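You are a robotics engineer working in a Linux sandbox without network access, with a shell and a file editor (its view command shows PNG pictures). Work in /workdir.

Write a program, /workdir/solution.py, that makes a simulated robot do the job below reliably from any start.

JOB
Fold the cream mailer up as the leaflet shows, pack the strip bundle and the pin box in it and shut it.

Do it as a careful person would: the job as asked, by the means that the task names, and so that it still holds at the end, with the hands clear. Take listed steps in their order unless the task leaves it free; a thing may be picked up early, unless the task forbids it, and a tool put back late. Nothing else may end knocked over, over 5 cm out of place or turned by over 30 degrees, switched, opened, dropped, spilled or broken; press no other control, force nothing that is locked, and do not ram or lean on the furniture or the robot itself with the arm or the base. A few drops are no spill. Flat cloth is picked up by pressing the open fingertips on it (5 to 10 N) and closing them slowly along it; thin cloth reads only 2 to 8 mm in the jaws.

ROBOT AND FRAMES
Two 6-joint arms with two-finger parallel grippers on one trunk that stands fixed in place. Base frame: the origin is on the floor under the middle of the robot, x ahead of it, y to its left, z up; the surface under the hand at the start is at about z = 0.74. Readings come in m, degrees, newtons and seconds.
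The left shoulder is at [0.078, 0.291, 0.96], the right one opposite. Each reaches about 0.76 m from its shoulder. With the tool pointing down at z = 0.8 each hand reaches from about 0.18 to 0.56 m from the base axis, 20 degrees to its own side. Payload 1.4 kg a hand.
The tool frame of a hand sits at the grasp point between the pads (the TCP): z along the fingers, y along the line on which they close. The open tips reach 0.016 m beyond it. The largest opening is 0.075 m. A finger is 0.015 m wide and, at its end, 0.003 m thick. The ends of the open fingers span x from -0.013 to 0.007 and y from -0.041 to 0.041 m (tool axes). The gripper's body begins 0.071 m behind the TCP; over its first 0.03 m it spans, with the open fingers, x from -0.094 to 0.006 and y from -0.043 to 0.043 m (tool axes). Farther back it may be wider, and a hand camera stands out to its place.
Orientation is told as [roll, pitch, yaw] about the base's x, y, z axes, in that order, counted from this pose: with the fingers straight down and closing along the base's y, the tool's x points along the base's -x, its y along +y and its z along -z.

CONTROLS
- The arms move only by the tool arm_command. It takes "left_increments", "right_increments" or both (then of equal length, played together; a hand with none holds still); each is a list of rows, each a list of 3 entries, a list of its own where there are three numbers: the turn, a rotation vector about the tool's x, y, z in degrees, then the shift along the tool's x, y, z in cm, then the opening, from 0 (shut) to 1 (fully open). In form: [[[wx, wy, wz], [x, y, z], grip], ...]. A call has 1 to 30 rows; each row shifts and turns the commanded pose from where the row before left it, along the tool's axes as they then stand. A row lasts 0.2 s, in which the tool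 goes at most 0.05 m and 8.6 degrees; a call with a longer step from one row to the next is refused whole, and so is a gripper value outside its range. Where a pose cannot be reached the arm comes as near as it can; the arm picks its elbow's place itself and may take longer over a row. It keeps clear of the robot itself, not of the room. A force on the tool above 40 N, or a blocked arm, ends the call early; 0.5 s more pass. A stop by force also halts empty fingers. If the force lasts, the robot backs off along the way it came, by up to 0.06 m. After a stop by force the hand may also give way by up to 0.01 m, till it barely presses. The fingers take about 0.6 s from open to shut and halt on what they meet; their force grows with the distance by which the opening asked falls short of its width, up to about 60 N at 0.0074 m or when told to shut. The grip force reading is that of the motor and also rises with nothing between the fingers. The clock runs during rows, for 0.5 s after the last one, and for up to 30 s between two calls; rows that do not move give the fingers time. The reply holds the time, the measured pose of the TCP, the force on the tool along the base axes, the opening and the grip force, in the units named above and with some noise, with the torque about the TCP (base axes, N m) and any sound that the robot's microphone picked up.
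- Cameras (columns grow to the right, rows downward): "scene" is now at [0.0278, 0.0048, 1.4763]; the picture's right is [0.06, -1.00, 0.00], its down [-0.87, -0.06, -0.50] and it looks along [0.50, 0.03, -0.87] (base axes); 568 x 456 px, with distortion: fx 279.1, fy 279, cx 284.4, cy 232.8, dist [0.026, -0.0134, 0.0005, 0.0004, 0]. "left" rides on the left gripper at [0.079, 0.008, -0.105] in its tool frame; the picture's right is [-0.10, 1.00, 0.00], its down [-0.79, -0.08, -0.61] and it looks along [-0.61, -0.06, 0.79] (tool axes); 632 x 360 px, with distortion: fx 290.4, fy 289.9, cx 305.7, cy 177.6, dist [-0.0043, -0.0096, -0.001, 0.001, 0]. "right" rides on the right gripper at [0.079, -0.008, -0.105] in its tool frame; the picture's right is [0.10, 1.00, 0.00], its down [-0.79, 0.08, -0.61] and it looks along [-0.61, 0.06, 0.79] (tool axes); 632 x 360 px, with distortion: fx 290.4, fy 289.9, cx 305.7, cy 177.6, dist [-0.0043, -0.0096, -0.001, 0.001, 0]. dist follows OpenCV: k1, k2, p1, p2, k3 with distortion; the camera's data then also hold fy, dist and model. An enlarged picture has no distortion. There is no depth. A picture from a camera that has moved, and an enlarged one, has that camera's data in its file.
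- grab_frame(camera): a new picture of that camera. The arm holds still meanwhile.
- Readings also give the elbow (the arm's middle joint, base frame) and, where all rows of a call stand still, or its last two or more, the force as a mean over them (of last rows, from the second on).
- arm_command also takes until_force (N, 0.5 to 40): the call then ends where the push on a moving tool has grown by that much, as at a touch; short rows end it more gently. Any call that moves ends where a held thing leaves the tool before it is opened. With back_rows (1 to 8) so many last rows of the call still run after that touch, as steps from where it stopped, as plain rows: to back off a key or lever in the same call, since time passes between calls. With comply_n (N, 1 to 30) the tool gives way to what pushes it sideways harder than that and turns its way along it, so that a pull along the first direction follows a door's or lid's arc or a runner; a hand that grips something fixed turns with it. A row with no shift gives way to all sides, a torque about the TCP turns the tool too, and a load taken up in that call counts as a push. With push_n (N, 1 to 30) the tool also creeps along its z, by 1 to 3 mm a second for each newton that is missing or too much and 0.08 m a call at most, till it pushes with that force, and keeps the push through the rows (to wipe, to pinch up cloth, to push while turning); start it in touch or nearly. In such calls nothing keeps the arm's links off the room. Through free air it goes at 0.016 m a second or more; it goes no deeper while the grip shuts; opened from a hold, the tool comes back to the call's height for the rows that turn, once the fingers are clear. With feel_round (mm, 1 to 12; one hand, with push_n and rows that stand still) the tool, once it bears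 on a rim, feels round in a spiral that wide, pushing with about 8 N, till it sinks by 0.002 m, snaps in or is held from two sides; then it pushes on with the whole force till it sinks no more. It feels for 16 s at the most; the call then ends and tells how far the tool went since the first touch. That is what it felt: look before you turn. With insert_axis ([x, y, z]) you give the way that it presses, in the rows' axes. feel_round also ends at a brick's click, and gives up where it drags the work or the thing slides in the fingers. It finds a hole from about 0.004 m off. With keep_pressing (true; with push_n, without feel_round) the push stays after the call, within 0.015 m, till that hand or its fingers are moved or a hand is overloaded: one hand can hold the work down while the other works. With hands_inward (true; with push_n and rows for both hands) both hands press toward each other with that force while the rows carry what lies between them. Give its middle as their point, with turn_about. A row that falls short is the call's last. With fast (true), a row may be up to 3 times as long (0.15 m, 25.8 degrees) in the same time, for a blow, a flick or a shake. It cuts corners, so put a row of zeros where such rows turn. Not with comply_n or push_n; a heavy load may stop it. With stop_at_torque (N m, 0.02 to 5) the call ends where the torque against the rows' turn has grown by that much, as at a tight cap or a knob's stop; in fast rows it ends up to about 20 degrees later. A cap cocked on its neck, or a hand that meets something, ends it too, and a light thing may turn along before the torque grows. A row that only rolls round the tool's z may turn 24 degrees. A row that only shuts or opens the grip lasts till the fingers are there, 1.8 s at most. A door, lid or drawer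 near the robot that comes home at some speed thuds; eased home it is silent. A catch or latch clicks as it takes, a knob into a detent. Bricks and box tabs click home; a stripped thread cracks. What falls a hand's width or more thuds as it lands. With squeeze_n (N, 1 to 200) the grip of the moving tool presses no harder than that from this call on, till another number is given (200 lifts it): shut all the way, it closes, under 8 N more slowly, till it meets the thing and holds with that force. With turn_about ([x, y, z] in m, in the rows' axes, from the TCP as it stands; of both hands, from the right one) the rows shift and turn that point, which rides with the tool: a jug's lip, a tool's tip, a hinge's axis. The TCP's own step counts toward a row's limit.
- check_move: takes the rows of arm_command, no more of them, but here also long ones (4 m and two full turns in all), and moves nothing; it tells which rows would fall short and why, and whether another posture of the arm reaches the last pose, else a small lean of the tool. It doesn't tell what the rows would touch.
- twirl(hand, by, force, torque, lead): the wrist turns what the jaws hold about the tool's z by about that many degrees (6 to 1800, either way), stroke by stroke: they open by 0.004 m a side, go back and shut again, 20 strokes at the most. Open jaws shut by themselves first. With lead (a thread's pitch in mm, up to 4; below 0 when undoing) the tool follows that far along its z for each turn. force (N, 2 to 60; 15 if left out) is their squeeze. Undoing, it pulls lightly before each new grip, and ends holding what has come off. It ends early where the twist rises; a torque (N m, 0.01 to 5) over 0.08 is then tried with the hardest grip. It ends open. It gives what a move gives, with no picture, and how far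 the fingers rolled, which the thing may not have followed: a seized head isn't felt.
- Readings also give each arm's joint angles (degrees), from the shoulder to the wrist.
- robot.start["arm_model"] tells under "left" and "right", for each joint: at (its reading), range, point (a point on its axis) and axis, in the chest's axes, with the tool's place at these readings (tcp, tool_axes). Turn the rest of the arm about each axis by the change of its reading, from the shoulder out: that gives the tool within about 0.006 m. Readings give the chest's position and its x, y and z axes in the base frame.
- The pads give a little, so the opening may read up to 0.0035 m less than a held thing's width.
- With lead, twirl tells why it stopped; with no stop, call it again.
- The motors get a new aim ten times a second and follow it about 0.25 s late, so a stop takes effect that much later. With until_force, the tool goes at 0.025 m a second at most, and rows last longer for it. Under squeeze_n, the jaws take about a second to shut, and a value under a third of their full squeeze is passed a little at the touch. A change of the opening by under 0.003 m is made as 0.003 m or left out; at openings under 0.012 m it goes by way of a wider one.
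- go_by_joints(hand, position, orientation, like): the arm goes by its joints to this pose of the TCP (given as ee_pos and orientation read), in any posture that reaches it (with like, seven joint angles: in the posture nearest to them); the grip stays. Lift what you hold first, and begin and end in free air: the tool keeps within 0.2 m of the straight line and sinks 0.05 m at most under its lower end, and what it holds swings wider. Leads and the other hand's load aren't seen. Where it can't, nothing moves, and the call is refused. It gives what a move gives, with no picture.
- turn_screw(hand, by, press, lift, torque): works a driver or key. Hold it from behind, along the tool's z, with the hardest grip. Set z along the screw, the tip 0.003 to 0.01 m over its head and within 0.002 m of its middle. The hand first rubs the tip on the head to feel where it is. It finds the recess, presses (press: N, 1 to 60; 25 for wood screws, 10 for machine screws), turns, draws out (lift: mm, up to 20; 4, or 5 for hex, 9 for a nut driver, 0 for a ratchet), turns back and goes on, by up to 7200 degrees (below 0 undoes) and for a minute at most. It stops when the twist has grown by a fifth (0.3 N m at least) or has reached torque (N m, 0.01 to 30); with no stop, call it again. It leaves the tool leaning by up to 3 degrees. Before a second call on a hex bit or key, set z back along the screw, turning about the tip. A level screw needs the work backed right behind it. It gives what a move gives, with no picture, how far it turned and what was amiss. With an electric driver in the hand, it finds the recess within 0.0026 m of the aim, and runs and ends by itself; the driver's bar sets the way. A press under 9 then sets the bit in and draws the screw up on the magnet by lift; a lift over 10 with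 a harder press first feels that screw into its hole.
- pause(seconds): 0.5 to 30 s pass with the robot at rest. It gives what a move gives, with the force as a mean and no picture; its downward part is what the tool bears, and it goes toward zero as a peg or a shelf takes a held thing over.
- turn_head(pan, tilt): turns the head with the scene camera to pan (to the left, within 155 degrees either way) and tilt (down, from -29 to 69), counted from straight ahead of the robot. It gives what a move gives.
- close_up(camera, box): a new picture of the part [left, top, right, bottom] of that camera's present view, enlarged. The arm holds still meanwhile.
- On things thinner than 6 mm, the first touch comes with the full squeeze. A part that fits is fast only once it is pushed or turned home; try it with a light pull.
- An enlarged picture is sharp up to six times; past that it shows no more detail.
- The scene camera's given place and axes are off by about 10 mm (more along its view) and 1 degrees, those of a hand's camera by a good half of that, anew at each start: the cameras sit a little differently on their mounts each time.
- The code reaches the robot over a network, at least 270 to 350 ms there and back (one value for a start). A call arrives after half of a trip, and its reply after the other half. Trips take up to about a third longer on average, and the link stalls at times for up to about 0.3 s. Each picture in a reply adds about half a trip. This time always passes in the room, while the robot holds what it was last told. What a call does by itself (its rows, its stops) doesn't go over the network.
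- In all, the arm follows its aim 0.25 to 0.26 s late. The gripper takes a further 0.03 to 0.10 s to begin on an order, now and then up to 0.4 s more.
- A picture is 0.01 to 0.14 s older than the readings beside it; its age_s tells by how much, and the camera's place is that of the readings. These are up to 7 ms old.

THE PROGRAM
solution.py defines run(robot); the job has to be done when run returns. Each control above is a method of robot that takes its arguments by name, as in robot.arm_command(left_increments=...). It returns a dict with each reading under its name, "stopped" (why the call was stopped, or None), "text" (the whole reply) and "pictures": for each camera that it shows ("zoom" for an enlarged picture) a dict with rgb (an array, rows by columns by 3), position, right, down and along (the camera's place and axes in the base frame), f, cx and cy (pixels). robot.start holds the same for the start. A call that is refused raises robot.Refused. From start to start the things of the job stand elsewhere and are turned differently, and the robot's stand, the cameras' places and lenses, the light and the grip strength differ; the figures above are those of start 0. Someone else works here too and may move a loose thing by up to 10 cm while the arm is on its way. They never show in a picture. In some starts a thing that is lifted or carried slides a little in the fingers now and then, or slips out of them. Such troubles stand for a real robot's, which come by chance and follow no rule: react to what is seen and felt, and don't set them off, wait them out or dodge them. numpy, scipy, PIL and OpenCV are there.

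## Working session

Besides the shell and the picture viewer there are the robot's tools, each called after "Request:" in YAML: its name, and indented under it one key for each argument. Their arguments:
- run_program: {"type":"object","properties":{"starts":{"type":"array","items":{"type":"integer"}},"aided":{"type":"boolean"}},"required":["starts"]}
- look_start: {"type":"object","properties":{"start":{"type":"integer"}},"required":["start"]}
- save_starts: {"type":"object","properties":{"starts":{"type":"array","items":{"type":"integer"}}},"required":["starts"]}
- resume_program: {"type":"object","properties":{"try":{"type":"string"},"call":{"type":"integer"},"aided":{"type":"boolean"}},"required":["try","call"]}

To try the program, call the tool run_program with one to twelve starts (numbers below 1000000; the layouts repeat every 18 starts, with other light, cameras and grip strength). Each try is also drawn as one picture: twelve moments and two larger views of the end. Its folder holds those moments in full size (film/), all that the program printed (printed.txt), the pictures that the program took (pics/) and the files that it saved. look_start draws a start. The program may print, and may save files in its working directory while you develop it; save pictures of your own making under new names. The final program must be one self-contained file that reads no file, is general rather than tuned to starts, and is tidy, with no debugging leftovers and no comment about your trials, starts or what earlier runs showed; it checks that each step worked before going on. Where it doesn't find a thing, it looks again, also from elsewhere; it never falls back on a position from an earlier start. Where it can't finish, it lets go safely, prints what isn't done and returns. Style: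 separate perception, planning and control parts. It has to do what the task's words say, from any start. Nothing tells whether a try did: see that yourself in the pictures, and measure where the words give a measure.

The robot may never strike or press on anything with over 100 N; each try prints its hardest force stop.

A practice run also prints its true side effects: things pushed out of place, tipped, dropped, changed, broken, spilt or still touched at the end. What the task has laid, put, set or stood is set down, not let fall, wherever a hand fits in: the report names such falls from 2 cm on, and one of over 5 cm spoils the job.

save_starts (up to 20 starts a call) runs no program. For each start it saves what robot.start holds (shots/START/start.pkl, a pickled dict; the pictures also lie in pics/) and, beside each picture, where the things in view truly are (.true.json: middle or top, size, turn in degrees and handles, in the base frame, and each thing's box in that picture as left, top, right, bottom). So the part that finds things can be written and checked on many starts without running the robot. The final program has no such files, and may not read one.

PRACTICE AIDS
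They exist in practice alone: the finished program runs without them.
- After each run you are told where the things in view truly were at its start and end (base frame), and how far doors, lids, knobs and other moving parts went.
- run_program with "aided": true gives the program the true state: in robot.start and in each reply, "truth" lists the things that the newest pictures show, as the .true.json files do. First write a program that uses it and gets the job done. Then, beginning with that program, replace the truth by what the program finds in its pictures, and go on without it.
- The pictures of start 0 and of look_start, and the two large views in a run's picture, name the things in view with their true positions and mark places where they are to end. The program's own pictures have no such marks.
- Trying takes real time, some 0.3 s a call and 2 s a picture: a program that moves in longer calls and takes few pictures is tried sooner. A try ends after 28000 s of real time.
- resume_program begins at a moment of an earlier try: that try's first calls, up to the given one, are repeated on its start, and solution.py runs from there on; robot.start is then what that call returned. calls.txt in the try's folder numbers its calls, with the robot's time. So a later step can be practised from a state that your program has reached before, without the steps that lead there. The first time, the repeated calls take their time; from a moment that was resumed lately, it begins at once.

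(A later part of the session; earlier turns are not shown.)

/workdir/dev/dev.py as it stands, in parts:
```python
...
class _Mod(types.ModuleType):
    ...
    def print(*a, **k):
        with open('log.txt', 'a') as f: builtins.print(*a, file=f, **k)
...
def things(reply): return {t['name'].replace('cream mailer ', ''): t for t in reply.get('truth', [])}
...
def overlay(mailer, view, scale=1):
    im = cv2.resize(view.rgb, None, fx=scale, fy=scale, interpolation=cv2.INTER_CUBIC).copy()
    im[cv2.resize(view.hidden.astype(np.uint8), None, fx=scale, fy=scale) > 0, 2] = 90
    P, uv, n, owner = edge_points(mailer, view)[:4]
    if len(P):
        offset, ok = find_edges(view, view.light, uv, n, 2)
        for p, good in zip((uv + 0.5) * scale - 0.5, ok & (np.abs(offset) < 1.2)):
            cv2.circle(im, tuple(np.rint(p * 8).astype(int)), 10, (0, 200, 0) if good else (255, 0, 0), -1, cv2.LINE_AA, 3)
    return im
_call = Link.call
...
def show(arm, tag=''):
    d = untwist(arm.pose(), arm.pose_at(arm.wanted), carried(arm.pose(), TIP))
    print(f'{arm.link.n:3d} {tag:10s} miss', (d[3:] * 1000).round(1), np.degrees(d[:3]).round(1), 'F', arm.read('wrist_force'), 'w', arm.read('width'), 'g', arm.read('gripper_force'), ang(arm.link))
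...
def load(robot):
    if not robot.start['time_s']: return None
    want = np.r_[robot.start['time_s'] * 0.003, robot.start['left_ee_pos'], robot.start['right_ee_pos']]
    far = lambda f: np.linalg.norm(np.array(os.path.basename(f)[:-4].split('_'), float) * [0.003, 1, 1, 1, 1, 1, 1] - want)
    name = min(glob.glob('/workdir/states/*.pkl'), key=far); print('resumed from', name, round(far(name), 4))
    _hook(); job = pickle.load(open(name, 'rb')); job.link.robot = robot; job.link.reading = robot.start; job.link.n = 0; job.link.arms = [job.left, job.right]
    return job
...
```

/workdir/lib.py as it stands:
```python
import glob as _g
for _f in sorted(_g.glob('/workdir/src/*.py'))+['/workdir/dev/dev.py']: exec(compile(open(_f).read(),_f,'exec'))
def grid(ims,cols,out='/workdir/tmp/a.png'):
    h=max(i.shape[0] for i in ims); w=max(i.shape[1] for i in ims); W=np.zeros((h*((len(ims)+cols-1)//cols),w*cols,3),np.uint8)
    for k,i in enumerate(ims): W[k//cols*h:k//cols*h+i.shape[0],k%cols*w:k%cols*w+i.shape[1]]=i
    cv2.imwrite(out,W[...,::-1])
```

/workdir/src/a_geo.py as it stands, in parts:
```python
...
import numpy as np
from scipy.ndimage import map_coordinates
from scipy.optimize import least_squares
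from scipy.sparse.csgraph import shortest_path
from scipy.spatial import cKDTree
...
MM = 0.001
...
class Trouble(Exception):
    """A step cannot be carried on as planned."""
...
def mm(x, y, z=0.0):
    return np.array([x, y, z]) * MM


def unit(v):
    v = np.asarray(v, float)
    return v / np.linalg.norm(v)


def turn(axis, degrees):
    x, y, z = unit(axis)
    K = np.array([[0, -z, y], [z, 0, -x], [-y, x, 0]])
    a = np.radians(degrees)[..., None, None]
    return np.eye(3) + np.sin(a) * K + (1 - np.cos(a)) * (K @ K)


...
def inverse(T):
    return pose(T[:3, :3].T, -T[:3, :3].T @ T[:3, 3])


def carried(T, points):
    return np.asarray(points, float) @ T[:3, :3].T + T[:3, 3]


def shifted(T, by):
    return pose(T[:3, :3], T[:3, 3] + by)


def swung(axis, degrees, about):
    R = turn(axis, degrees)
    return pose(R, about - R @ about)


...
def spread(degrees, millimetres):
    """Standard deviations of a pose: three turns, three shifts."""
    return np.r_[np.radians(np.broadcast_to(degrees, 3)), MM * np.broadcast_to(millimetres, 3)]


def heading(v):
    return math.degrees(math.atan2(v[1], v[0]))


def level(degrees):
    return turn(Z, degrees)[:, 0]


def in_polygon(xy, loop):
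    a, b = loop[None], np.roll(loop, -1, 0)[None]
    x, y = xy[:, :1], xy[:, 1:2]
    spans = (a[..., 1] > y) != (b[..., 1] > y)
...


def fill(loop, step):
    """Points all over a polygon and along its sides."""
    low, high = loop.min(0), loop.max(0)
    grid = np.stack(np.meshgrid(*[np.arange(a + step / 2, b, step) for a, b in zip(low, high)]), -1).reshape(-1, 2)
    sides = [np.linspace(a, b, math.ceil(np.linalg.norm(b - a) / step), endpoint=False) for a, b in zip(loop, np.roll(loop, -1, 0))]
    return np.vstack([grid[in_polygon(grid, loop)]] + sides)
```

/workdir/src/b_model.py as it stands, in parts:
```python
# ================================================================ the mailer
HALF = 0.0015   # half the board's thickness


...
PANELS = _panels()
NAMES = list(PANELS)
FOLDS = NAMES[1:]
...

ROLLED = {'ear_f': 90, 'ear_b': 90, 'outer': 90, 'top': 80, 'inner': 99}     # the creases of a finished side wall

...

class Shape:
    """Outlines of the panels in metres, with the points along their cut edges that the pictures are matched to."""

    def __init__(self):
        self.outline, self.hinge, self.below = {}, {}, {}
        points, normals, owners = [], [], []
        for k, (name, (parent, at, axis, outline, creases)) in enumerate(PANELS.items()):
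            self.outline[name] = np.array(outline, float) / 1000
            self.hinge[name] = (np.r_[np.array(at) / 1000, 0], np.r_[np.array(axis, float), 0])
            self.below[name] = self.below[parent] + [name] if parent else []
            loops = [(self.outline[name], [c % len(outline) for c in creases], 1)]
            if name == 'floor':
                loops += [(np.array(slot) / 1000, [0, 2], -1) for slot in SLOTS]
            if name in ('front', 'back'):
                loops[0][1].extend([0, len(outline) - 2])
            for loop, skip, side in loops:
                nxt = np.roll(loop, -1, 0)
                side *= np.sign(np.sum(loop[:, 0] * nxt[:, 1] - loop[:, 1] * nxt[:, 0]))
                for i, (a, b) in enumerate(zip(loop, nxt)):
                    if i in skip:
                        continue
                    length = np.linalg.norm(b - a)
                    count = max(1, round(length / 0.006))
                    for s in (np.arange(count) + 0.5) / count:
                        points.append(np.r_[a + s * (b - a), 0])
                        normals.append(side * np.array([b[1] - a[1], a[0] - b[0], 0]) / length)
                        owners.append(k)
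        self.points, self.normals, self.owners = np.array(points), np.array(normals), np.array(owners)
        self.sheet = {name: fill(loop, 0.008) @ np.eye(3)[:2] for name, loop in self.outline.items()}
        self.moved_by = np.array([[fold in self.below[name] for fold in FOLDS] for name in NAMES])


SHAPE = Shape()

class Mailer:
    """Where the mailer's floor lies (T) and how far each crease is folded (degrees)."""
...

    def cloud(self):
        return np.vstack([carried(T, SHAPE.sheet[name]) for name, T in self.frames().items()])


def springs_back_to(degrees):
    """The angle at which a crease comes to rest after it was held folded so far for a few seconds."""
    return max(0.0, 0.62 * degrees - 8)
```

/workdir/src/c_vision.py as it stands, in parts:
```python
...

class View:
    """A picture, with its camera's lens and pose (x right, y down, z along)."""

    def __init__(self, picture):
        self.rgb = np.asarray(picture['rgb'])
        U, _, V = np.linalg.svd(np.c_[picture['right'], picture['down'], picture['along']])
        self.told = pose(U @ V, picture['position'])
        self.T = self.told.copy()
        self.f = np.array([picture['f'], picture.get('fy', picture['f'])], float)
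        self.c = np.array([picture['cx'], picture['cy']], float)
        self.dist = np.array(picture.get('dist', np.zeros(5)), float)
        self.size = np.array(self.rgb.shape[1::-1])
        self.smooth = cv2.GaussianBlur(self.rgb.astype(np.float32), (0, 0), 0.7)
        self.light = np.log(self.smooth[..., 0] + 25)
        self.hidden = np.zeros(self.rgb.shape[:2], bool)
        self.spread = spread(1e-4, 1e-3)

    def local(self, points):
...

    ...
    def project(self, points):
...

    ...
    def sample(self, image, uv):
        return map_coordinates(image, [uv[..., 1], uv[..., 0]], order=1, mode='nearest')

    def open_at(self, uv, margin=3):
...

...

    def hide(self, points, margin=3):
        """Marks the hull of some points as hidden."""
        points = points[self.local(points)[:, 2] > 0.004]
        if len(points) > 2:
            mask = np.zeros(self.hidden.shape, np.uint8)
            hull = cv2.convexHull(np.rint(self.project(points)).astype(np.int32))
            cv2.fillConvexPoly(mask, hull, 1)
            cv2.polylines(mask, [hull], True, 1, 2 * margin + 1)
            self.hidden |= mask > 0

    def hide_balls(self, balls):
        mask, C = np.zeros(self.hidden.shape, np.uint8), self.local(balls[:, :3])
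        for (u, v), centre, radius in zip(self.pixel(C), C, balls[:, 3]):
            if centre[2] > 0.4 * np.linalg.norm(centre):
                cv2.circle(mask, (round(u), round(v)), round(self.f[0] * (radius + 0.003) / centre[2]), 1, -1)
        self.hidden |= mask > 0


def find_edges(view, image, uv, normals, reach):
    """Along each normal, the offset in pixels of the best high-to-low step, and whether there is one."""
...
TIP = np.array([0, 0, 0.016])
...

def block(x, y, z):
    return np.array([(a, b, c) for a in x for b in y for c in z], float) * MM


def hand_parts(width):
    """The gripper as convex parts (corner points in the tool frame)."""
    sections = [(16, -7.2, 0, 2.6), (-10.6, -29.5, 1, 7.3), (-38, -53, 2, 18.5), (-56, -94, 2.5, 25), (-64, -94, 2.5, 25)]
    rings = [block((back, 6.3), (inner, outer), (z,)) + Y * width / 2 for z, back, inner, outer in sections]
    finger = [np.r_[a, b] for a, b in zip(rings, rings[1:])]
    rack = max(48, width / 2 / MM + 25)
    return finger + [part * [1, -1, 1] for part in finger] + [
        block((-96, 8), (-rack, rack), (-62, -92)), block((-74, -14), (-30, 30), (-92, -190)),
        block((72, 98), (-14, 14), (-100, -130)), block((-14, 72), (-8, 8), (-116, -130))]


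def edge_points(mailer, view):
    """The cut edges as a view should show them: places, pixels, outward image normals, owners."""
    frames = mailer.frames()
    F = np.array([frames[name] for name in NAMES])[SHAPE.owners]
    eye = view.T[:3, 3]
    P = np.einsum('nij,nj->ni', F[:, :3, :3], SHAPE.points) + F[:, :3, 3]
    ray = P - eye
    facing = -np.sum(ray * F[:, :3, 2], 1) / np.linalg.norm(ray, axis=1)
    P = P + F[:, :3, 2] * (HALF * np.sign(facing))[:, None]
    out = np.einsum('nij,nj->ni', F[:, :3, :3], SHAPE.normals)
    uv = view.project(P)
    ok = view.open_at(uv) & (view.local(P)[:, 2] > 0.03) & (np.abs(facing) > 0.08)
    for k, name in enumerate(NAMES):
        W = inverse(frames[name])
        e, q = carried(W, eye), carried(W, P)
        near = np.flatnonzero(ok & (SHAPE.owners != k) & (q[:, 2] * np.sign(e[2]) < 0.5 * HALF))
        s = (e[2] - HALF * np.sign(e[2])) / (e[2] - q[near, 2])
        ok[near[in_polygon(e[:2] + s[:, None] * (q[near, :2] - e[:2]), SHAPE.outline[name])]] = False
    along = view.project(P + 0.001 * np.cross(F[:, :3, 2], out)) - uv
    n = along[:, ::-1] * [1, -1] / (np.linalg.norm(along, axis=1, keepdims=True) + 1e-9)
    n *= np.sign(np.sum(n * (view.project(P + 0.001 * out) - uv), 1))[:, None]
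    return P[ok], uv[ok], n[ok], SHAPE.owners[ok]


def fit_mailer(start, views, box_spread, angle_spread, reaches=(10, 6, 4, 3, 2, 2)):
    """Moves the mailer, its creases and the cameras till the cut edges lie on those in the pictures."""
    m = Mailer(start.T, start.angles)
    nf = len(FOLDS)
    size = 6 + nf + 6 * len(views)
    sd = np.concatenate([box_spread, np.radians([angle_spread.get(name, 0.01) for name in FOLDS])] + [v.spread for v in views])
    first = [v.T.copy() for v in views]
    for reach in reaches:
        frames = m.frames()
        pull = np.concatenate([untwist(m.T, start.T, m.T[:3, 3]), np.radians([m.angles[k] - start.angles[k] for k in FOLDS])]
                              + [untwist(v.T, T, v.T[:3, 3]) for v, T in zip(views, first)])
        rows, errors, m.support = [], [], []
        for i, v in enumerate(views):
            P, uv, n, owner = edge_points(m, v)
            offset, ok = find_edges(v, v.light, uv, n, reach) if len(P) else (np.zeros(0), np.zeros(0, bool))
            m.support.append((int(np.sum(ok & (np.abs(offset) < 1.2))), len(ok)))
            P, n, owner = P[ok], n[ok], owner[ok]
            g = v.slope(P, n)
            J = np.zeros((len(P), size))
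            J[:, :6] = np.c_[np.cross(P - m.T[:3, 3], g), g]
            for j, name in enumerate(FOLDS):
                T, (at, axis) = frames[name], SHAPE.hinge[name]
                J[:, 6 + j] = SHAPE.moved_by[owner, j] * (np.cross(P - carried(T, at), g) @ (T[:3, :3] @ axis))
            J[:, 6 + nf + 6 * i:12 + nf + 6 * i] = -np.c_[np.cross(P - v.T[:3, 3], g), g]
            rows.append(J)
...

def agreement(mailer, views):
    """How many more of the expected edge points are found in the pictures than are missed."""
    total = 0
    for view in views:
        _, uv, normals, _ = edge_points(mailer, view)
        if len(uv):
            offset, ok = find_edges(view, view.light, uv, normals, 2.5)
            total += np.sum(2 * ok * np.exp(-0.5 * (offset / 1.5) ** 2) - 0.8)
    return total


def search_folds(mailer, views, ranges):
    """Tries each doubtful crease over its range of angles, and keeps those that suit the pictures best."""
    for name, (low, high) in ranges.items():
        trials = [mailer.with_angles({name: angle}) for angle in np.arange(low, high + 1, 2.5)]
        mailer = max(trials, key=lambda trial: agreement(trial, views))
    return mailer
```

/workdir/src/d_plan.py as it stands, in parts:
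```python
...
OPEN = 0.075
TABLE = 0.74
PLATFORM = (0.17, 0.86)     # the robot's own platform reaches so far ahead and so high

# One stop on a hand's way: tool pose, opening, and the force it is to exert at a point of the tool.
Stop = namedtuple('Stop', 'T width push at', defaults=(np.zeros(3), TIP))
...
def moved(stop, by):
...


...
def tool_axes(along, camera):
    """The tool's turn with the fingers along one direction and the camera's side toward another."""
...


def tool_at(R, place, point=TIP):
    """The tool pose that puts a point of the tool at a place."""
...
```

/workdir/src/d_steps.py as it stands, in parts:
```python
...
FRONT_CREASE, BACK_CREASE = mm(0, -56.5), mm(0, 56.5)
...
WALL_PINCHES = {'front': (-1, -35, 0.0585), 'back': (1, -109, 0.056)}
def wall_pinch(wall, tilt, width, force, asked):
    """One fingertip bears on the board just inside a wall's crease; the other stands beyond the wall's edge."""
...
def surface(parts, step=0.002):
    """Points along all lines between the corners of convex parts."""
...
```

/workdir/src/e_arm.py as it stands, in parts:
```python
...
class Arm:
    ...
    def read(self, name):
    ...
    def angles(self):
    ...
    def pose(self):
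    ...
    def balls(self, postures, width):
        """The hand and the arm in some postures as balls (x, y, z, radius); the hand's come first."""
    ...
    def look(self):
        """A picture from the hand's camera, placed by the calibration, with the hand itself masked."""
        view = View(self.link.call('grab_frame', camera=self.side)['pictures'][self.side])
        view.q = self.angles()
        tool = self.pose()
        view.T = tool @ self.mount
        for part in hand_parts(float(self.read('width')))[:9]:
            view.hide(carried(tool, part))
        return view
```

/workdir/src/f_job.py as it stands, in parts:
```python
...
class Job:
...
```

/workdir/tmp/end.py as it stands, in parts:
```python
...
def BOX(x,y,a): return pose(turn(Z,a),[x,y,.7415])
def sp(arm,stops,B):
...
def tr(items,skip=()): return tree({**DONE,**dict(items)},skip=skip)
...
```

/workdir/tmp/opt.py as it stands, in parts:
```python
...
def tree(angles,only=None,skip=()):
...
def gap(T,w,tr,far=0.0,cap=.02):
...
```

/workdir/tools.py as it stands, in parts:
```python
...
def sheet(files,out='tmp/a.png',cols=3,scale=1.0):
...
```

View /workdir/tmp/a.png

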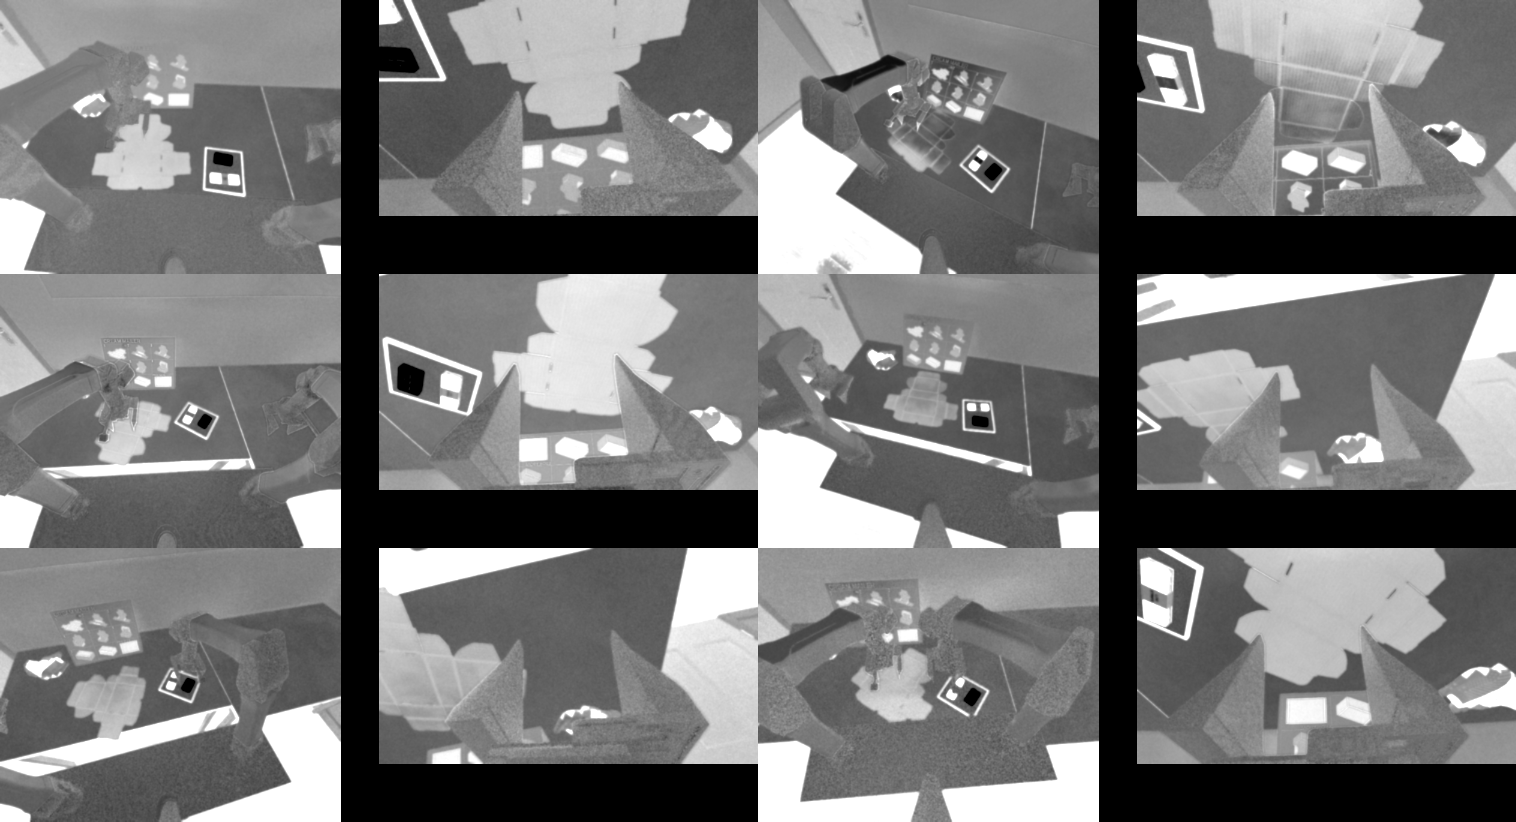

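```bash
cd /workdir && cp -r src src_v7 && python3 - <<'E'
s=open('src/b_model.py').read()
a=s.index("class Shape:"); b=s.index("SHAPE = Shape()")
s=s[:a]+'''class Shape:
    """The panels in metres, with points along their cut edges and their creases that the pictures are matched to."""

    def __init__(self):
        self.outline, self.hinge, self.sheet, self.slab, below, marks = {}, {}, {}, {}, {}, []
        for k, (name, (parent, at, axis, outline, creases)) in enumerate(PANELS.items()):
            loop = self.outline[name] = np.array(outline, float) * MM
            self.hinge[name] = (mm(*at), np.r_[axis, 0.0])
            self.sheet[name] = fill(loop, 0.008) @ np.eye(3)[:2]
            rim = along_sides(loop, 0.02) @ np.eye(3)[:2]
            self.slab[name] = np.r_[rim + HALF * Z, rim - HALF * Z]
            below[name] = below[parent] + [name] if parent else []
            after = np.roll(loop, -1, 0)
            sense = np.sign(np.sum(loop[:, 0] * after[:, 1] - loop[:, 1] * after[:, 0]))
            for i, (a, b) in enumerate(zip(loop, after)):
                count = max(1, round(np.linalg.norm(b - a) / 0.006))
                crease = i in np.mod(creases, len(loop))
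                if not crease or (parent and i == len(loop) - 1):
                    outward = sense * unit([b[1] - a[1], a[0] - b[0], 0])
                    marks += [(np.r_[a + (j + 0.5) / count * (b - a), 0], outward, k, crease) for j in range(count)]
        self.points, self.normals, self.owners, self.creases = map(np.array, zip(*marks))
        self.moved_by = np.array([[fold in below[name] for fold in FOLDS] for name in NAMES])


'''+s[b:]
a=s.index("SLOTS = "); b=s.index("ROLLED = ")
s=s[:a]+s[b:]
s=s.replace('''    def cloud(self):
''','''    def slabs(self):
        return [carried(T, SHAPE.slab[name]) for name, T in self.frames().items()]

    def cloud(self):
''')
s=s.replace("HALF = 0.0015   # half the board's thickness\n","TABLE = 0.74\nHALF = 0.0015   # half the board's thickness\n")
s=s.replace('''def springs_back_to''','''# The things to pack: length, width and height (mm).
ITEMS = {'strip bundle': (115, 38, 17), 'pin box': (75, 45, 17)}


def springs_back_to''')
open('src/b_model.py','w').write(s)

s=open('src/a_geo.py').read()
a=s.index("def fill(")
s=s[:a]+'''def along_sides(loop, step):
    return np.vstack([np.linspace(a, b, math.ceil(np.linalg.norm(b - a) / step), endpoint=False) for a, b in zip(loop, np.roll(loop, -1, 0))])


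def fill(loop, step):
    """Points all over a polygon and along its sides."""
    grid = lattice(*[np.arange(a + step / 2, b, step) for a, b in zip(loop.min(0), loop.max(0))]).reshape(-1, 2)
    return np.vstack([grid[in_polygon(grid, loop)], along_sides(loop, step)])


def lattice(*axes):
    return np.stack(np.meshgrid(*axes, indexing='ij'), -1)


def block(x, y, z):
    return lattice(x, y, z).reshape(-1, 3) * MM


def standing_at(x, y, yaw, z):
    return pose(turn(Z, yaw), np.stack(np.broadcast_arrays(x, y, z), -1))


'''
s=s.replace("from scipy.ndimage import map_coordinates\n","from scipy import ndimage\n").replace("from scipy.sparse.csgraph","from scipy.sparse import coo_matrix\nfrom scipy.sparse.csgraph")
open('src/a_geo.py','w').write(s)
s=open('src/d_plan.py').read().replace("TABLE = 0.74\n","")
open('src/d_plan.py','w').write(s)

s=open('src/c_vision.py').read()
s=s.replace("map_coordinates(image","ndimage.map_coordinates(image")
s=s.replace('''        self.light = np.log(self.smooth[..., 0] + 25)
''','''        logs = np.log(self.smooth + 25)
        self.light, self.tint, self.redness = logs[..., 0], logs[..., 0] - logs[..., 2], logs[..., 0] - logs[..., 1]
        self.warm = self.card = None
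''')
a=s.index("    def hide(self"); b=s.index("    def hide_balls")
s=s[:a]+'''    def cover(self, parts):
        """The pixels that some convex parts take up."""
        mask = np.zeros(self.hidden.shape, np.uint8)
        for part in parts:
            C = self.local(part)
            paint(mask, self.pixel(C[C[:, 2] > 0.004]), 1)
        return mask > 0

    def hide(self, parts):
        self.hidden |= ndimage.binary_dilation(self.cover(parts), iterations=3)

    def table_tint(self, parts=()):
        """The tint of the bare table in this camera's pictures."""
        uv = self.project(lattice(np.arange(0.28, 0.62, 0.005), np.arange(-0.3, 0.6, 0.005), [TABLE]).reshape(-1, 3))
        uv = uv[self.open_at(uv) & (self.sample(self.cover(parts).astype(float), uv) == 0)]
        if len(uv) < 50:
            raise Trouble('the table is not in view')
        return np.percentile(self.sample(self.tint, uv), 35)

    def weigh(self, table_tint):
        """Tells card from table: it is warmer in colour, or so bright that it has lost its colour."""
        self.warm = self.tint - table_tint + 0.25 * np.clip((self.smooth[..., 0] - 232) / 23, 0, 1)
        self.card = np.clip((self.warm - 0.08) / 0.04, -1, 1)
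        return self

'''+s[b:]
s=s.replace("class View:",'''def paint(image, uv, value):
    """Fills the hull of some places in an image."""
    if len(uv) > 2:
        cv2.fillConvexPoly(image, cv2.convexHull(np.rint(uv * 8).astype(np.int32)), value, shift=3)


class View:''')
a=s.index("def block("); b=s.index("def hand_parts")
s=s[:a]+s[b:]
a=s.index("def edge_points"); b=s.index("def fit_mailer")
s=s[:a]+'''def unhidden(frames, eye, points, owners):
    """Which of some points on the mailer no other panel hides."""
    ok = np.ones(len(points), bool)
    for k, name in enumerate(NAMES):
        W = inverse(frames[name])
        e, q = carried(W, eye), carried(W, points)
        near = np.flatnonzero(ok & (owners != k) & (q[:, 2] * np.sign(e[2]) < 0.5 * HALF))
        s = (e[2] - HALF * np.sign(e[2])) / (e[2] - q[near, 2])
        ok[near[in_polygon(e[:2] + s[:, None] * (q[near, :2] - e[:2]), SHAPE.outline[name])]] = False
    return ok


Edges = namedtuple('Edges', 'points uv normals owners offsets found cover')


def seek_edges(mailer, view, reach):
    """The mailer's edges as a view should show them, and how far off it does show them.

    Its outline is a step in colour; a cut edge that faces the camera is a dark stripe."""
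    frames, eye = mailer.frames(), view.T[:3, 3]
    F = np.array([frames[name] for name in NAMES])[SHAPE.owners]
    P = np.einsum('nij,nj->ni', F[:, :3, :3], SHAPE.points) + F[:, :3, 3]
    out, face = np.einsum('nij,nj->ni', F[:, :3, :3], SHAPE.normals), F[:, :3, 2]
    dot = lambda a, b: np.sum(a * b, 1, keepdims=True)
    lift = HALF * face * np.sign(dot(face, eye - P))
    across = np.cross(np.cross(face, out), P - eye)
    across /= np.linalg.norm(across, axis=1, keepdims=True) + 1e-9
    across *= np.sign(dot(across, np.where(dot(out, eye - P) > 0, -lift, out)))
    uv = view.project(P)
    along = view.project(P + MM * np.cross(face, out)) - uv
    n = along[:, ::-1] * [1, -1] / (np.linalg.norm(along, axis=1, keepdims=True) + 1e-9)
    n *= np.sign(dot(n, view.project(P + MM * across) - uv))
    stripe = dot(n, view.project(P - lift) - view.project(P + lift))
    crease, cover = SHAPE.creases, view.cover(mailer.slabs())
    covered = lambda points, normals: view.sample(cover.astype(np.float32), view.project(points) + 3 * normals) > 0.3
    rim = P + np.where(crease[:, None], HALF * across, -lift * np.sign(stripe))
    dark = ~crease & (stripe[:, 0] > 0.8)
    dark[dark] = unhidden(frames, eye, (P + MM * out)[dark], SHAPE.owners[dark])
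    kinds = [(view.warm, rim, n, ~covered(rim, n)), (view.warm, P - HALF * across, -n, crease & ~covered(P - HALF * across, -n)),
             (view.light, P + lift, n, dark), (view.light, rim, -n, dark & covered(rim, n))]
    columns = []
    for image, points, normals, wanted in kinds:
        uv = view.project(points)
        use = wanted & view.open_at(uv) & (view.local(points)[:, 2] > 0.03)
        columns.append((points[use], uv[use], normals[use], SHAPE.owners[use], *find_edges(view, image, uv[use], normals[use], reach)))
    return Edges(*map(np.concatenate, zip(*columns)), cover)


'''+s[b:]
s=s.replace('''            P, uv, n, owner = edge_points(m, v)
            offset, ok = find_edges(v, v.light, uv, n, reach) if len(P) else (np.zeros(0), np.zeros(0, bool))
            m.support.append((int(np.sum(ok & (np.abs(offset) < 1.2))), len(ok)))
''','''            P, _, n, owner, offset, ok, _ = seek_edges(m, v, reach)
            m.support.append((int(np.sum(ok & (np.abs(offset) < 1.5))), len(ok)))
''')
a=s.index("def agreement"); b=s.index("def search_folds")
s=s[:a]+'''def agreement(mailer, views):
    """How well the pictures bear a state of the mailer out: edges found, less those missed, and card where card should be."""
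    total = 0
    for view in views:
        edges = seek_edges(mailer, view, 2.5)
        pixel = np.linalg.norm(view.T[:3, 3] - mailer.T[:3, 3]) / view.f[0]
        total += np.sum(2 * edges.found * np.exp(-0.5 * (edges.offsets / 1.5) ** 2) - 0.8)
        total += view.card[edges.cover & ~view.hidden].sum() * (pixel / 0.007) ** 2
    return total


'''+s[b:]
s+='''def match_parts(view, score, parts, T, turns, reach, step):
    """Shifts and turns a thing, made of (convex part, weight), to where it covers the highest scores. Gives its pose and how well it fits."""
    eye, centre = view.T[:3, 3], T[:3, 3]
    shadow = lambda P: ((eye + (P - eye) * (centre[2] - eye[2]) / (P[:, 2:] - eye[2]) - centre) / step)[:, 1::-1]
    trials = [swung(Z, angle, centre) @ T for angle in turns]
    shadows = [[(shadow(carried(trial, part)), weight) for part, weight in parts] for trial in trials]
    n, m = math.ceil(max(np.abs(uv).max() for shapes in shadows for uv, _ in shapes)), math.ceil(reach / step)
    axis = np.arange(-n - m, n + m + 1) * step
    places = centre + lattice(axis, axis, [0])[:, :, 0]
    uv = view.project(places)
    seen = view.open_at(uv) & (view.local(places)[..., 2] > 0.02)
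    field, results = (view.sample(score, uv) * seen).astype(np.float32), []
    for trial, shapes in zip(trials, shadows):
        template = np.zeros((2 * n + 1, 2 * n + 1), np.float32)
        for outline, weight in shapes:
            paint(template, outline + n, weight)
        _, top, _, (j, i) = cv2.minMaxLoc(cv2.matchTemplate(field, template, cv2.TM_CCORR))
        results.append((top, shifted(trial, np.array([i - m, j - m, 0]) * step), top / np.abs(template).sum()))
    return max(results, key=lambda result: result[0])[1:]


def find_mailer(mailer, view, reach, turns):
    """The mailer, folded as it is taken to be, wherever within reach a view shows it best."""
    parts = [(slab, 1) for slab in Mailer(np.eye(4), mailer.angles).slabs()]
    T, _ = match_parts(view, view.card, parts, mailer.T, np.arange(-turns, turns, 3), reach, 0.004)
    return Mailer(T, mailer.angles)


def find_item(name, view, T, reach):
    """Where a thing to pack lies, within reach of a pose: the bundle has two red ends, the pin box is blue. None if it does not show."""
    length, width, height = np.array(ITEMS[name]) / 2
    slab = lambda a, b, margin=0: block((a - margin, b + margin), (-width - margin, width + margin), (-height, height))
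    parts = [(slab(-length, length, 9), -0.6), (slab(-length, length), 1)]
    if name == 'strip bundle':
        score, parts = (view.redness - 0.4) / 0.15, parts + [(slab(-0.3 * length, 0.3 * length), 0)]
    else:
        score = (-0.14 - view.warm + 0.25 * (view.smooth[..., 0] > 232)) / 0.06
    score = np.clip(ndimage.grey_closing(score, 3), -1, 1)
    T, _ = match_parts(view, score, parts, T, np.arange(0, 180, 6), reach, 0.003)
    T, fit = match_parts(view, score, parts, T, np.arange(-7, 7.1, 1), 0.012, 0.001)
    return T if fit > 0.45 else None


class Surroundings:
    """What else stands on the table, from a picture of it all: low things round the items, tall ones elsewhere, and the front edge."""
    LOW, TALL, STEP = TABLE + 0.028, TABLE + 0.3, 0.004

    def __init__(self, view, mailer, items):
        self.xs, self.ys = np.arange(0.1, 0.95, self.STEP), np.arange(-0.6, 0.8, self.STEP)
        places = lattice(self.xs, self.ys, [TABLE])[:, :, 0]
        uv, x = view.project(places), places[..., 0]
        on_mailer = ndimage.binary_dilation(view.cover(mailer.slabs()), iterations=4)
        seen = view.open_at(uv) & (view.sample(on_mailer.astype(float), uv) == 0)
        light, warm = view.sample(view.light, uv), view.sample(view.warm, uv)
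        marks = seen & ((ndimage.gaussian_gradient_magnitude(light, 1) > 0.035) | (np.abs(warm) > 0.1))
        middle = seen & (np.abs(places[..., 1] - 0.1) < 0.38)
        barred = (np.sum(marks & middle, 1) > 0.7 * middle.sum(1)) & (self.xs < 0.35)
        self.front = self.xs[barred].max(initial=self.xs[0])
        self.marks = marks & (x > self.front + 0.01)
        solid = ndimage.binary_opening(ndimage.binary_fill_holes(ndimage.binary_closing(self.marks, iterations=2)), np.ones((6, 6)))
        labels, _ = ndimage.label(solid)
        near_items = cdist(places.reshape(-1, 3), [T[:3, 3] for T in items]).min(1).reshape(x.shape) < 0.06
        low = solid & np.isin(labels, labels[near_items]) | near_items
        self.to_low, self.to_tall = (ndimage.distance_transform_edt(~mask) * self.STEP for mask in (low, solid & ~low & (x > 0.4)))

    def clearance(self, points):
        """How far points are from these things."""
        i, j = (np.clip(np.rint((points[..., k] - axis[0]) / self.STEP).astype(int), 0, len(axis) - 1) for k, axis in enumerate((self.xs, self.ys)))
        return np.minimum(*[np.hypot(far[i, j], np.maximum(0, points[..., 2] - top)) for far, top in ((self.to_low, self.LOW), (self.to_tall, self.TALL))])


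'''
open('src/c_vision.py','w').write(s)
s=open('src/e_arm.py').read()
s=s.replace('''        for part in hand_parts(float(self.read('width')))[:9]:
            view.hide(carried(tool, part))
''','''        view.hide([carried(tool, part) for part in hand_parts(float(self.read('width')))[:9]])
''')
open('src/e_arm.py','w').write(s)
s=open('dev/dev.py').read()
a=s.index("    P, uv, n, owner = edge_points"); b=s.index("    return im")
s=s[:a]+'''    e = seek_edges(mailer, view, 2)
    for p, good in zip((e.uv + 0.5) * scale - 0.5, e.found & (np.abs(e.offsets) < 1.5)):
        cv2.circle(im, tuple(np.rint(p * 8).astype(int)), 9, (0, 200, 0) if good else (255, 0, 0), -1, cv2.LINE_AA, 3)
'''+s[b:]
open('dev/dev.py','w').write(s)
E
cat > tmp/scene.py <<'E'
from lib import *
import json,time
class Rb: pass
ims=[]
for k in range(18):
    r=Rb(); r.start=pickle.load(open(f'/workdir/shots/{k}/start.pkl','rb')); j=Job(r); v=View(r.start['pictures']['scene'])
    t={x['name']:x for x in json.load(open(f'/workdir/shots/{k}/pics/000_scene.true.json'))['things']}
    for a in j.link.arms: b=a.balls(a.angles(),OPEN)[0]; b[:,3]+=.012; v.hide_balls(b)
    t0=time.time(); v.weigh(v.table_tint())
    m=find_mailer(Mailer(standing_at(.42,.15,0,TABLE+HALF)),v,.25,180); v.spread=spread(1,10)
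    m=fit_mailer(m,[v],spread((1e-3,1e-3,5),(30,30,1e-3)),{},(6,4,3,2,2))
    its={n:find_item(n,v,standing_at(.4,-.15,0,.756),.3) for n in ITEMS}
    S=Surroundings(v,m,[T for T in its.values() if T is not None] or [standing_at(.4,-.15,0,.756)])
    err=lambda T,n,p: None if T is None else (*((T[:2,3]-t[n]['centre'][:2])*1000).round().astype(int).tolist(),round((heading(T[:3,0])-t[n]['yaw']+p/2)%p-p/2))
    print(k,m.support,err(m.T,'cream mailer',360),[err(T,n,180) for n,T in its.items()],'front %.3f'%S.front,'%.1fs'%(time.time()-t0))
    uv=v.project(lattice(S.xs,S.ys,[TABLE])[:,:,0]).astype(np.float32); im=cv2.remap(v.rgb,uv[...,0],uv[...,1],cv2.INTER_LINEAR)
    im[(S.to_low>0)&(S.to_low<.007)]=(0,255,0); im[(S.to_tall>0)&(S.to_tall<.007)]=(255,0,255); im[np.argmin(abs(S.xs-S.front))]=(0,255,255)
    ims.append(im[::-1,::-1][:,20:-25])
grid(ims,5)
E
python3 tmp/scene.py
```

```text
0 [(181, 181)] (-10, -9, 0) [(-5, -8, 0), (-5, -6, 0)] front 0.184 0.4s
1 [(162, 182)] (27, 3, -1) [(26, -2, 0), (22, 0, -1)] front 0.260 0.5s
2 [(152, 191)] (-15, -16, -1) [(-14, -12, 0), (-18, -12, -1)] front 0.180 0.4s
3 [(189, 189)] (-6, 15, 1) [None, None] front 0.232 0.5s
4 [(169, 181)] (-7, 6, 0) [(-6, 3, 1), (-8, 5, 1)] front 0.188 0.5s
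5 [(161, 181)] (13, 4, 0) [(13, -4, 1), (12, -2, -1)] front 0.204 0.4s
6 [(152, 177)] (-28, 4, 0) [(-21, 7, 0), (-22, 7, -4)] front 0.216 0.5s
7 [(252, 252)] (17, 5, 1) [(24, -1, 2), (21, -2, 0)] front 0.252 0.5s
8 [(196, 216)] (-9, 8, 0) [(-5, 3, 1), None] front 0.188 0.5s
9 [(237, 257)] (9, -7, -1) [(15, -9, 0), (12, -8, -2)] front 0.252 0.5s
10 [(148, 219)] (-4, 13, 0) [(-2, 9, 1), (-4, 13, -4)] front 0.188 0.4s
11 [(228, 260)] (-3, 19, 0) [None, (-2, 13, 3)] front 0.288 0.4s
12 [(155, 177)] (1, 11, 0) [(6, 9, 1), (5, 8, 0)] front 0.200 0.5s
13 [(159, 189)] (8, 11, -1) [(8, 6, -1), (6, 7, 1)] front 0.204 0.5s
14 [(152, 154)] (9, 13, 1) [(21, 9, 0), (19, 11, 3)] front 0.252 0.5s
15 [(115, 155)] (-5, -5, 0) [None, (-3, -3, 2)] front 0.192 0.5s
16 [(161, 188)] (-2, 0, 0) [(8, -1, 0), (5, 0, 1)] front 0.196 0.5s
17 [(187, 212)] (-10, -10, 1) [(-1, -12, 1), None] front 0.236 0.5s
```

View /workdir/tmp/a.png

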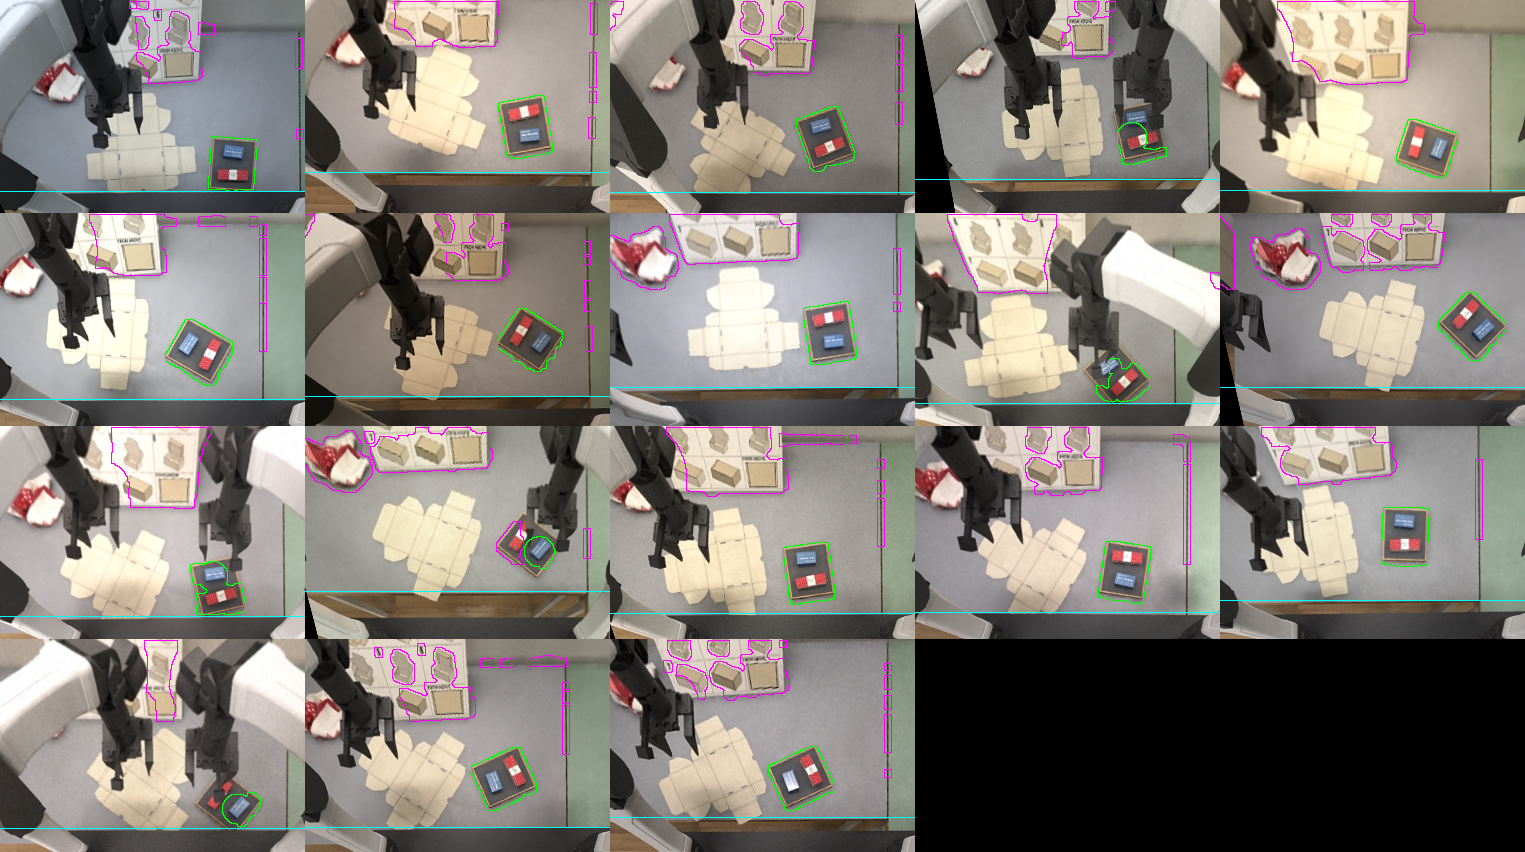

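```bash
cd /workdir && cat > tmp/q.py <<'E'
from lib import *
exec(open('tmp/end.py').read())
s=pickle.load(open('shots/17/start.pkl','rb')); v=View(s['pictures']['scene']); v.weigh(v.table_tint())
u=np.rint(v.project(np.array([.376-.003,.006-.011,.7645]))).astype(int); print(v.rgb[u[1]-6:u[1]+7:4,u[0]-4:u[0]+5:4].reshape(-1,3).tolist(), v.warm[u[1]-6:u[1]+7:4,u[0]-4:u[0]+5:4].ravel())
def grip(x,y,tilt,pitch,w):
    R0=turn(Y,tilt)@tool_axes(-Z,X); T=tool_at(R0,mm(5,0,1),TIP+X*.006)
    half=w/2*np.sign(pitch)
    return Stop(shifted(swung(X,pitch,np.array([0,-half,0]))@T,mm(x,y,1.5)),w+.008)
t=tr((('back',88),),('floor',))
for name,y,w,ps in (('bundle',30,.038,(18,22,26)),('pin',-21,.045,(-5,-9,-12))):
  for tilt in (24,30,36):
    print(name,tilt,[[round(gap(grip(x,y,tilt,p,w).T,w+.008,t,0.02),1) for p in ps] for x in (-10,0,10)],[round(sp(R,[grip(0,y,tilt,ps[1],w),moved(grip(0,y,tilt,ps[1],w),.075*Z)],BOX(*b))) for b in ((.42,.2,-100),(.40,.17,-95),(.42,.23,-100))])
def lf(back,x0,y0,slant,w=0.0,out=0):
    return Stop(swung(X,back,BACK_CREASE)@tool_at(turn(Z,slant)@tool_axes(-Y,-X),mm(x0,y0)+level(145)*out),w)
def polar(r,d,rel): 
    p=L.base+r*level(d); return BOX(p[0],p[1],d+rel)
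def best(stops,r): return max((round(sp(L,stops,polar(r,-10,rel))),rel) for rel in range(-40,41,5))
from scipy.spatial import cKDTree
for g in ((-68,205,22),(-45,207,30),(-35,208,32),(-35,210,28),(-20,212,28)):
    st=[lf(b,*g) for b in (25,48,90,135,156)]+[lf(30,*g,.055,.055),lf(90,*g,.055,.06)]
    body=carried(lf(0,*g).T,surface(hand_parts(0)[8:],.003)); 
    print(g,[best(st,r) for r in (.31,.33,.35,.37,.40,.43)], round(1000*tree({}).query(body)[0].min(),1))
for w,xs in (('front',(-35,0,35)),('back',(-109,109))):
  for x in xs:
    WALL_PINCHES[w]=(WALL_PINCHES[w][0],x,WALL_PINCHES[w][2]); st=[wall_pinch(w,t,.065,0,.065) for t in (-3,30,58)]
    print(w,x,[round(sp(L,st,polar(r,-10,10))) for r in (.31,.33,.35,.37,.40,.43)])
E
python3 tmp/q.py
```

```text
[[200, 210, 231], [166, 178, 201], [79, 78, 81], [193, 200, 218], [198, 207, 229], [73, 73, 81], [207, 214, 227], [186, 194, 214], [80, 83, 97], [234, 235, 243], [221, 221, 232], [228, 232, 250]] [-0.16 -0.19 -0.05 -0.13 -0.16 -0.11 -0.1  -0.14 -0.15 -0.03 -0.06 -0.11]
bundle 24 [[np.float64(4.1), np.float64(7.6), np.float64(5.3)], [np.float64(3.9), np.float64(7.7), np.float64(5.3)], [np.float64(4.0), np.float64(7.7), np.float64(5.3)]] [-8, 30, -33]
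bundle 30 [[np.float64(2.9), np.float64(7.4), np.float64(5.3)], [np.float64(2.8), np.float64(7.3), np.float64(5.3)], [np.float64(3.1), np.float64(7.3), np.float64(5.3)]] [16, 52, -9]
bundle 36 [[np.float64(1.8), np.float64(6.9), np.float64(5.4)], [np.float64(1.9), np.float64(6.9), np.float64(5.4)], [np.float64(1.9), np.float64(6.9), np.float64(5.4)]] [38, 62, 14]
pin 24 [[np.float64(0.4), np.float64(0.7), np.float64(1.0)], [np.float64(0.8), np.float64(0.4), np.float64(1.2)], [np.float64(0.5), np.float64(0.5), np.float64(0.8)]] [-47, -17, -70]
pin 30 [[np.float64(0.6), np.float64(0.5), np.float64(0.9)], [np.float64(0.5), np.float64(0.2), np.float64(0.7)], [np.float64(0.3), np.float64(0.6), np.float64(0.5)]] [-22, 7, -45]
pin 36 [[np.float64(0.1), np.float64(0.1), np.float64(0.6)], [np.float64(0.5), np.float64(0.3), np.float64(0.6)], [np.float64(0.3), np.float64(0.3), np.float64(0.5)]] [2, 31, -20]
(-68, 205, 22) [(-38, 10), (-18, 10), (-6, 5), (-3, 5), (-3, 10), (-6, 5)] 15.6
(-45, 207, 30) [(-26, 10), (-15, 5), (1, 5), (-1, 10), (-4, 15), (-8, 15)] 15.7
(-35, 208, 32) [(-20, 10), (-8, 5), (-3, 5), (-5, 10), (-7, 15), (-10, 15)] 10.1
(-35, 210, 28) [(-14, 10), (-2, 5), (1, 5), (0, 10), (-3, 10), (-6, 10)] 9.3
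(-20, 212, 28) [(-7, 5), (-1, 5), (1, 10), (-1, 10), (-4, 10), (-7, 10)] 1.5
front -35 [30, 30, 30, 30, 30, 30]
front 0 [30, 30, 30, 30, 30, 29]
front 35 [30, 30, 30, 30, 28, 0]
back -109 [-25, -5, 15, 28, 25, 20]
back 109 [8, -2, -18, -37, -67, -96]
```

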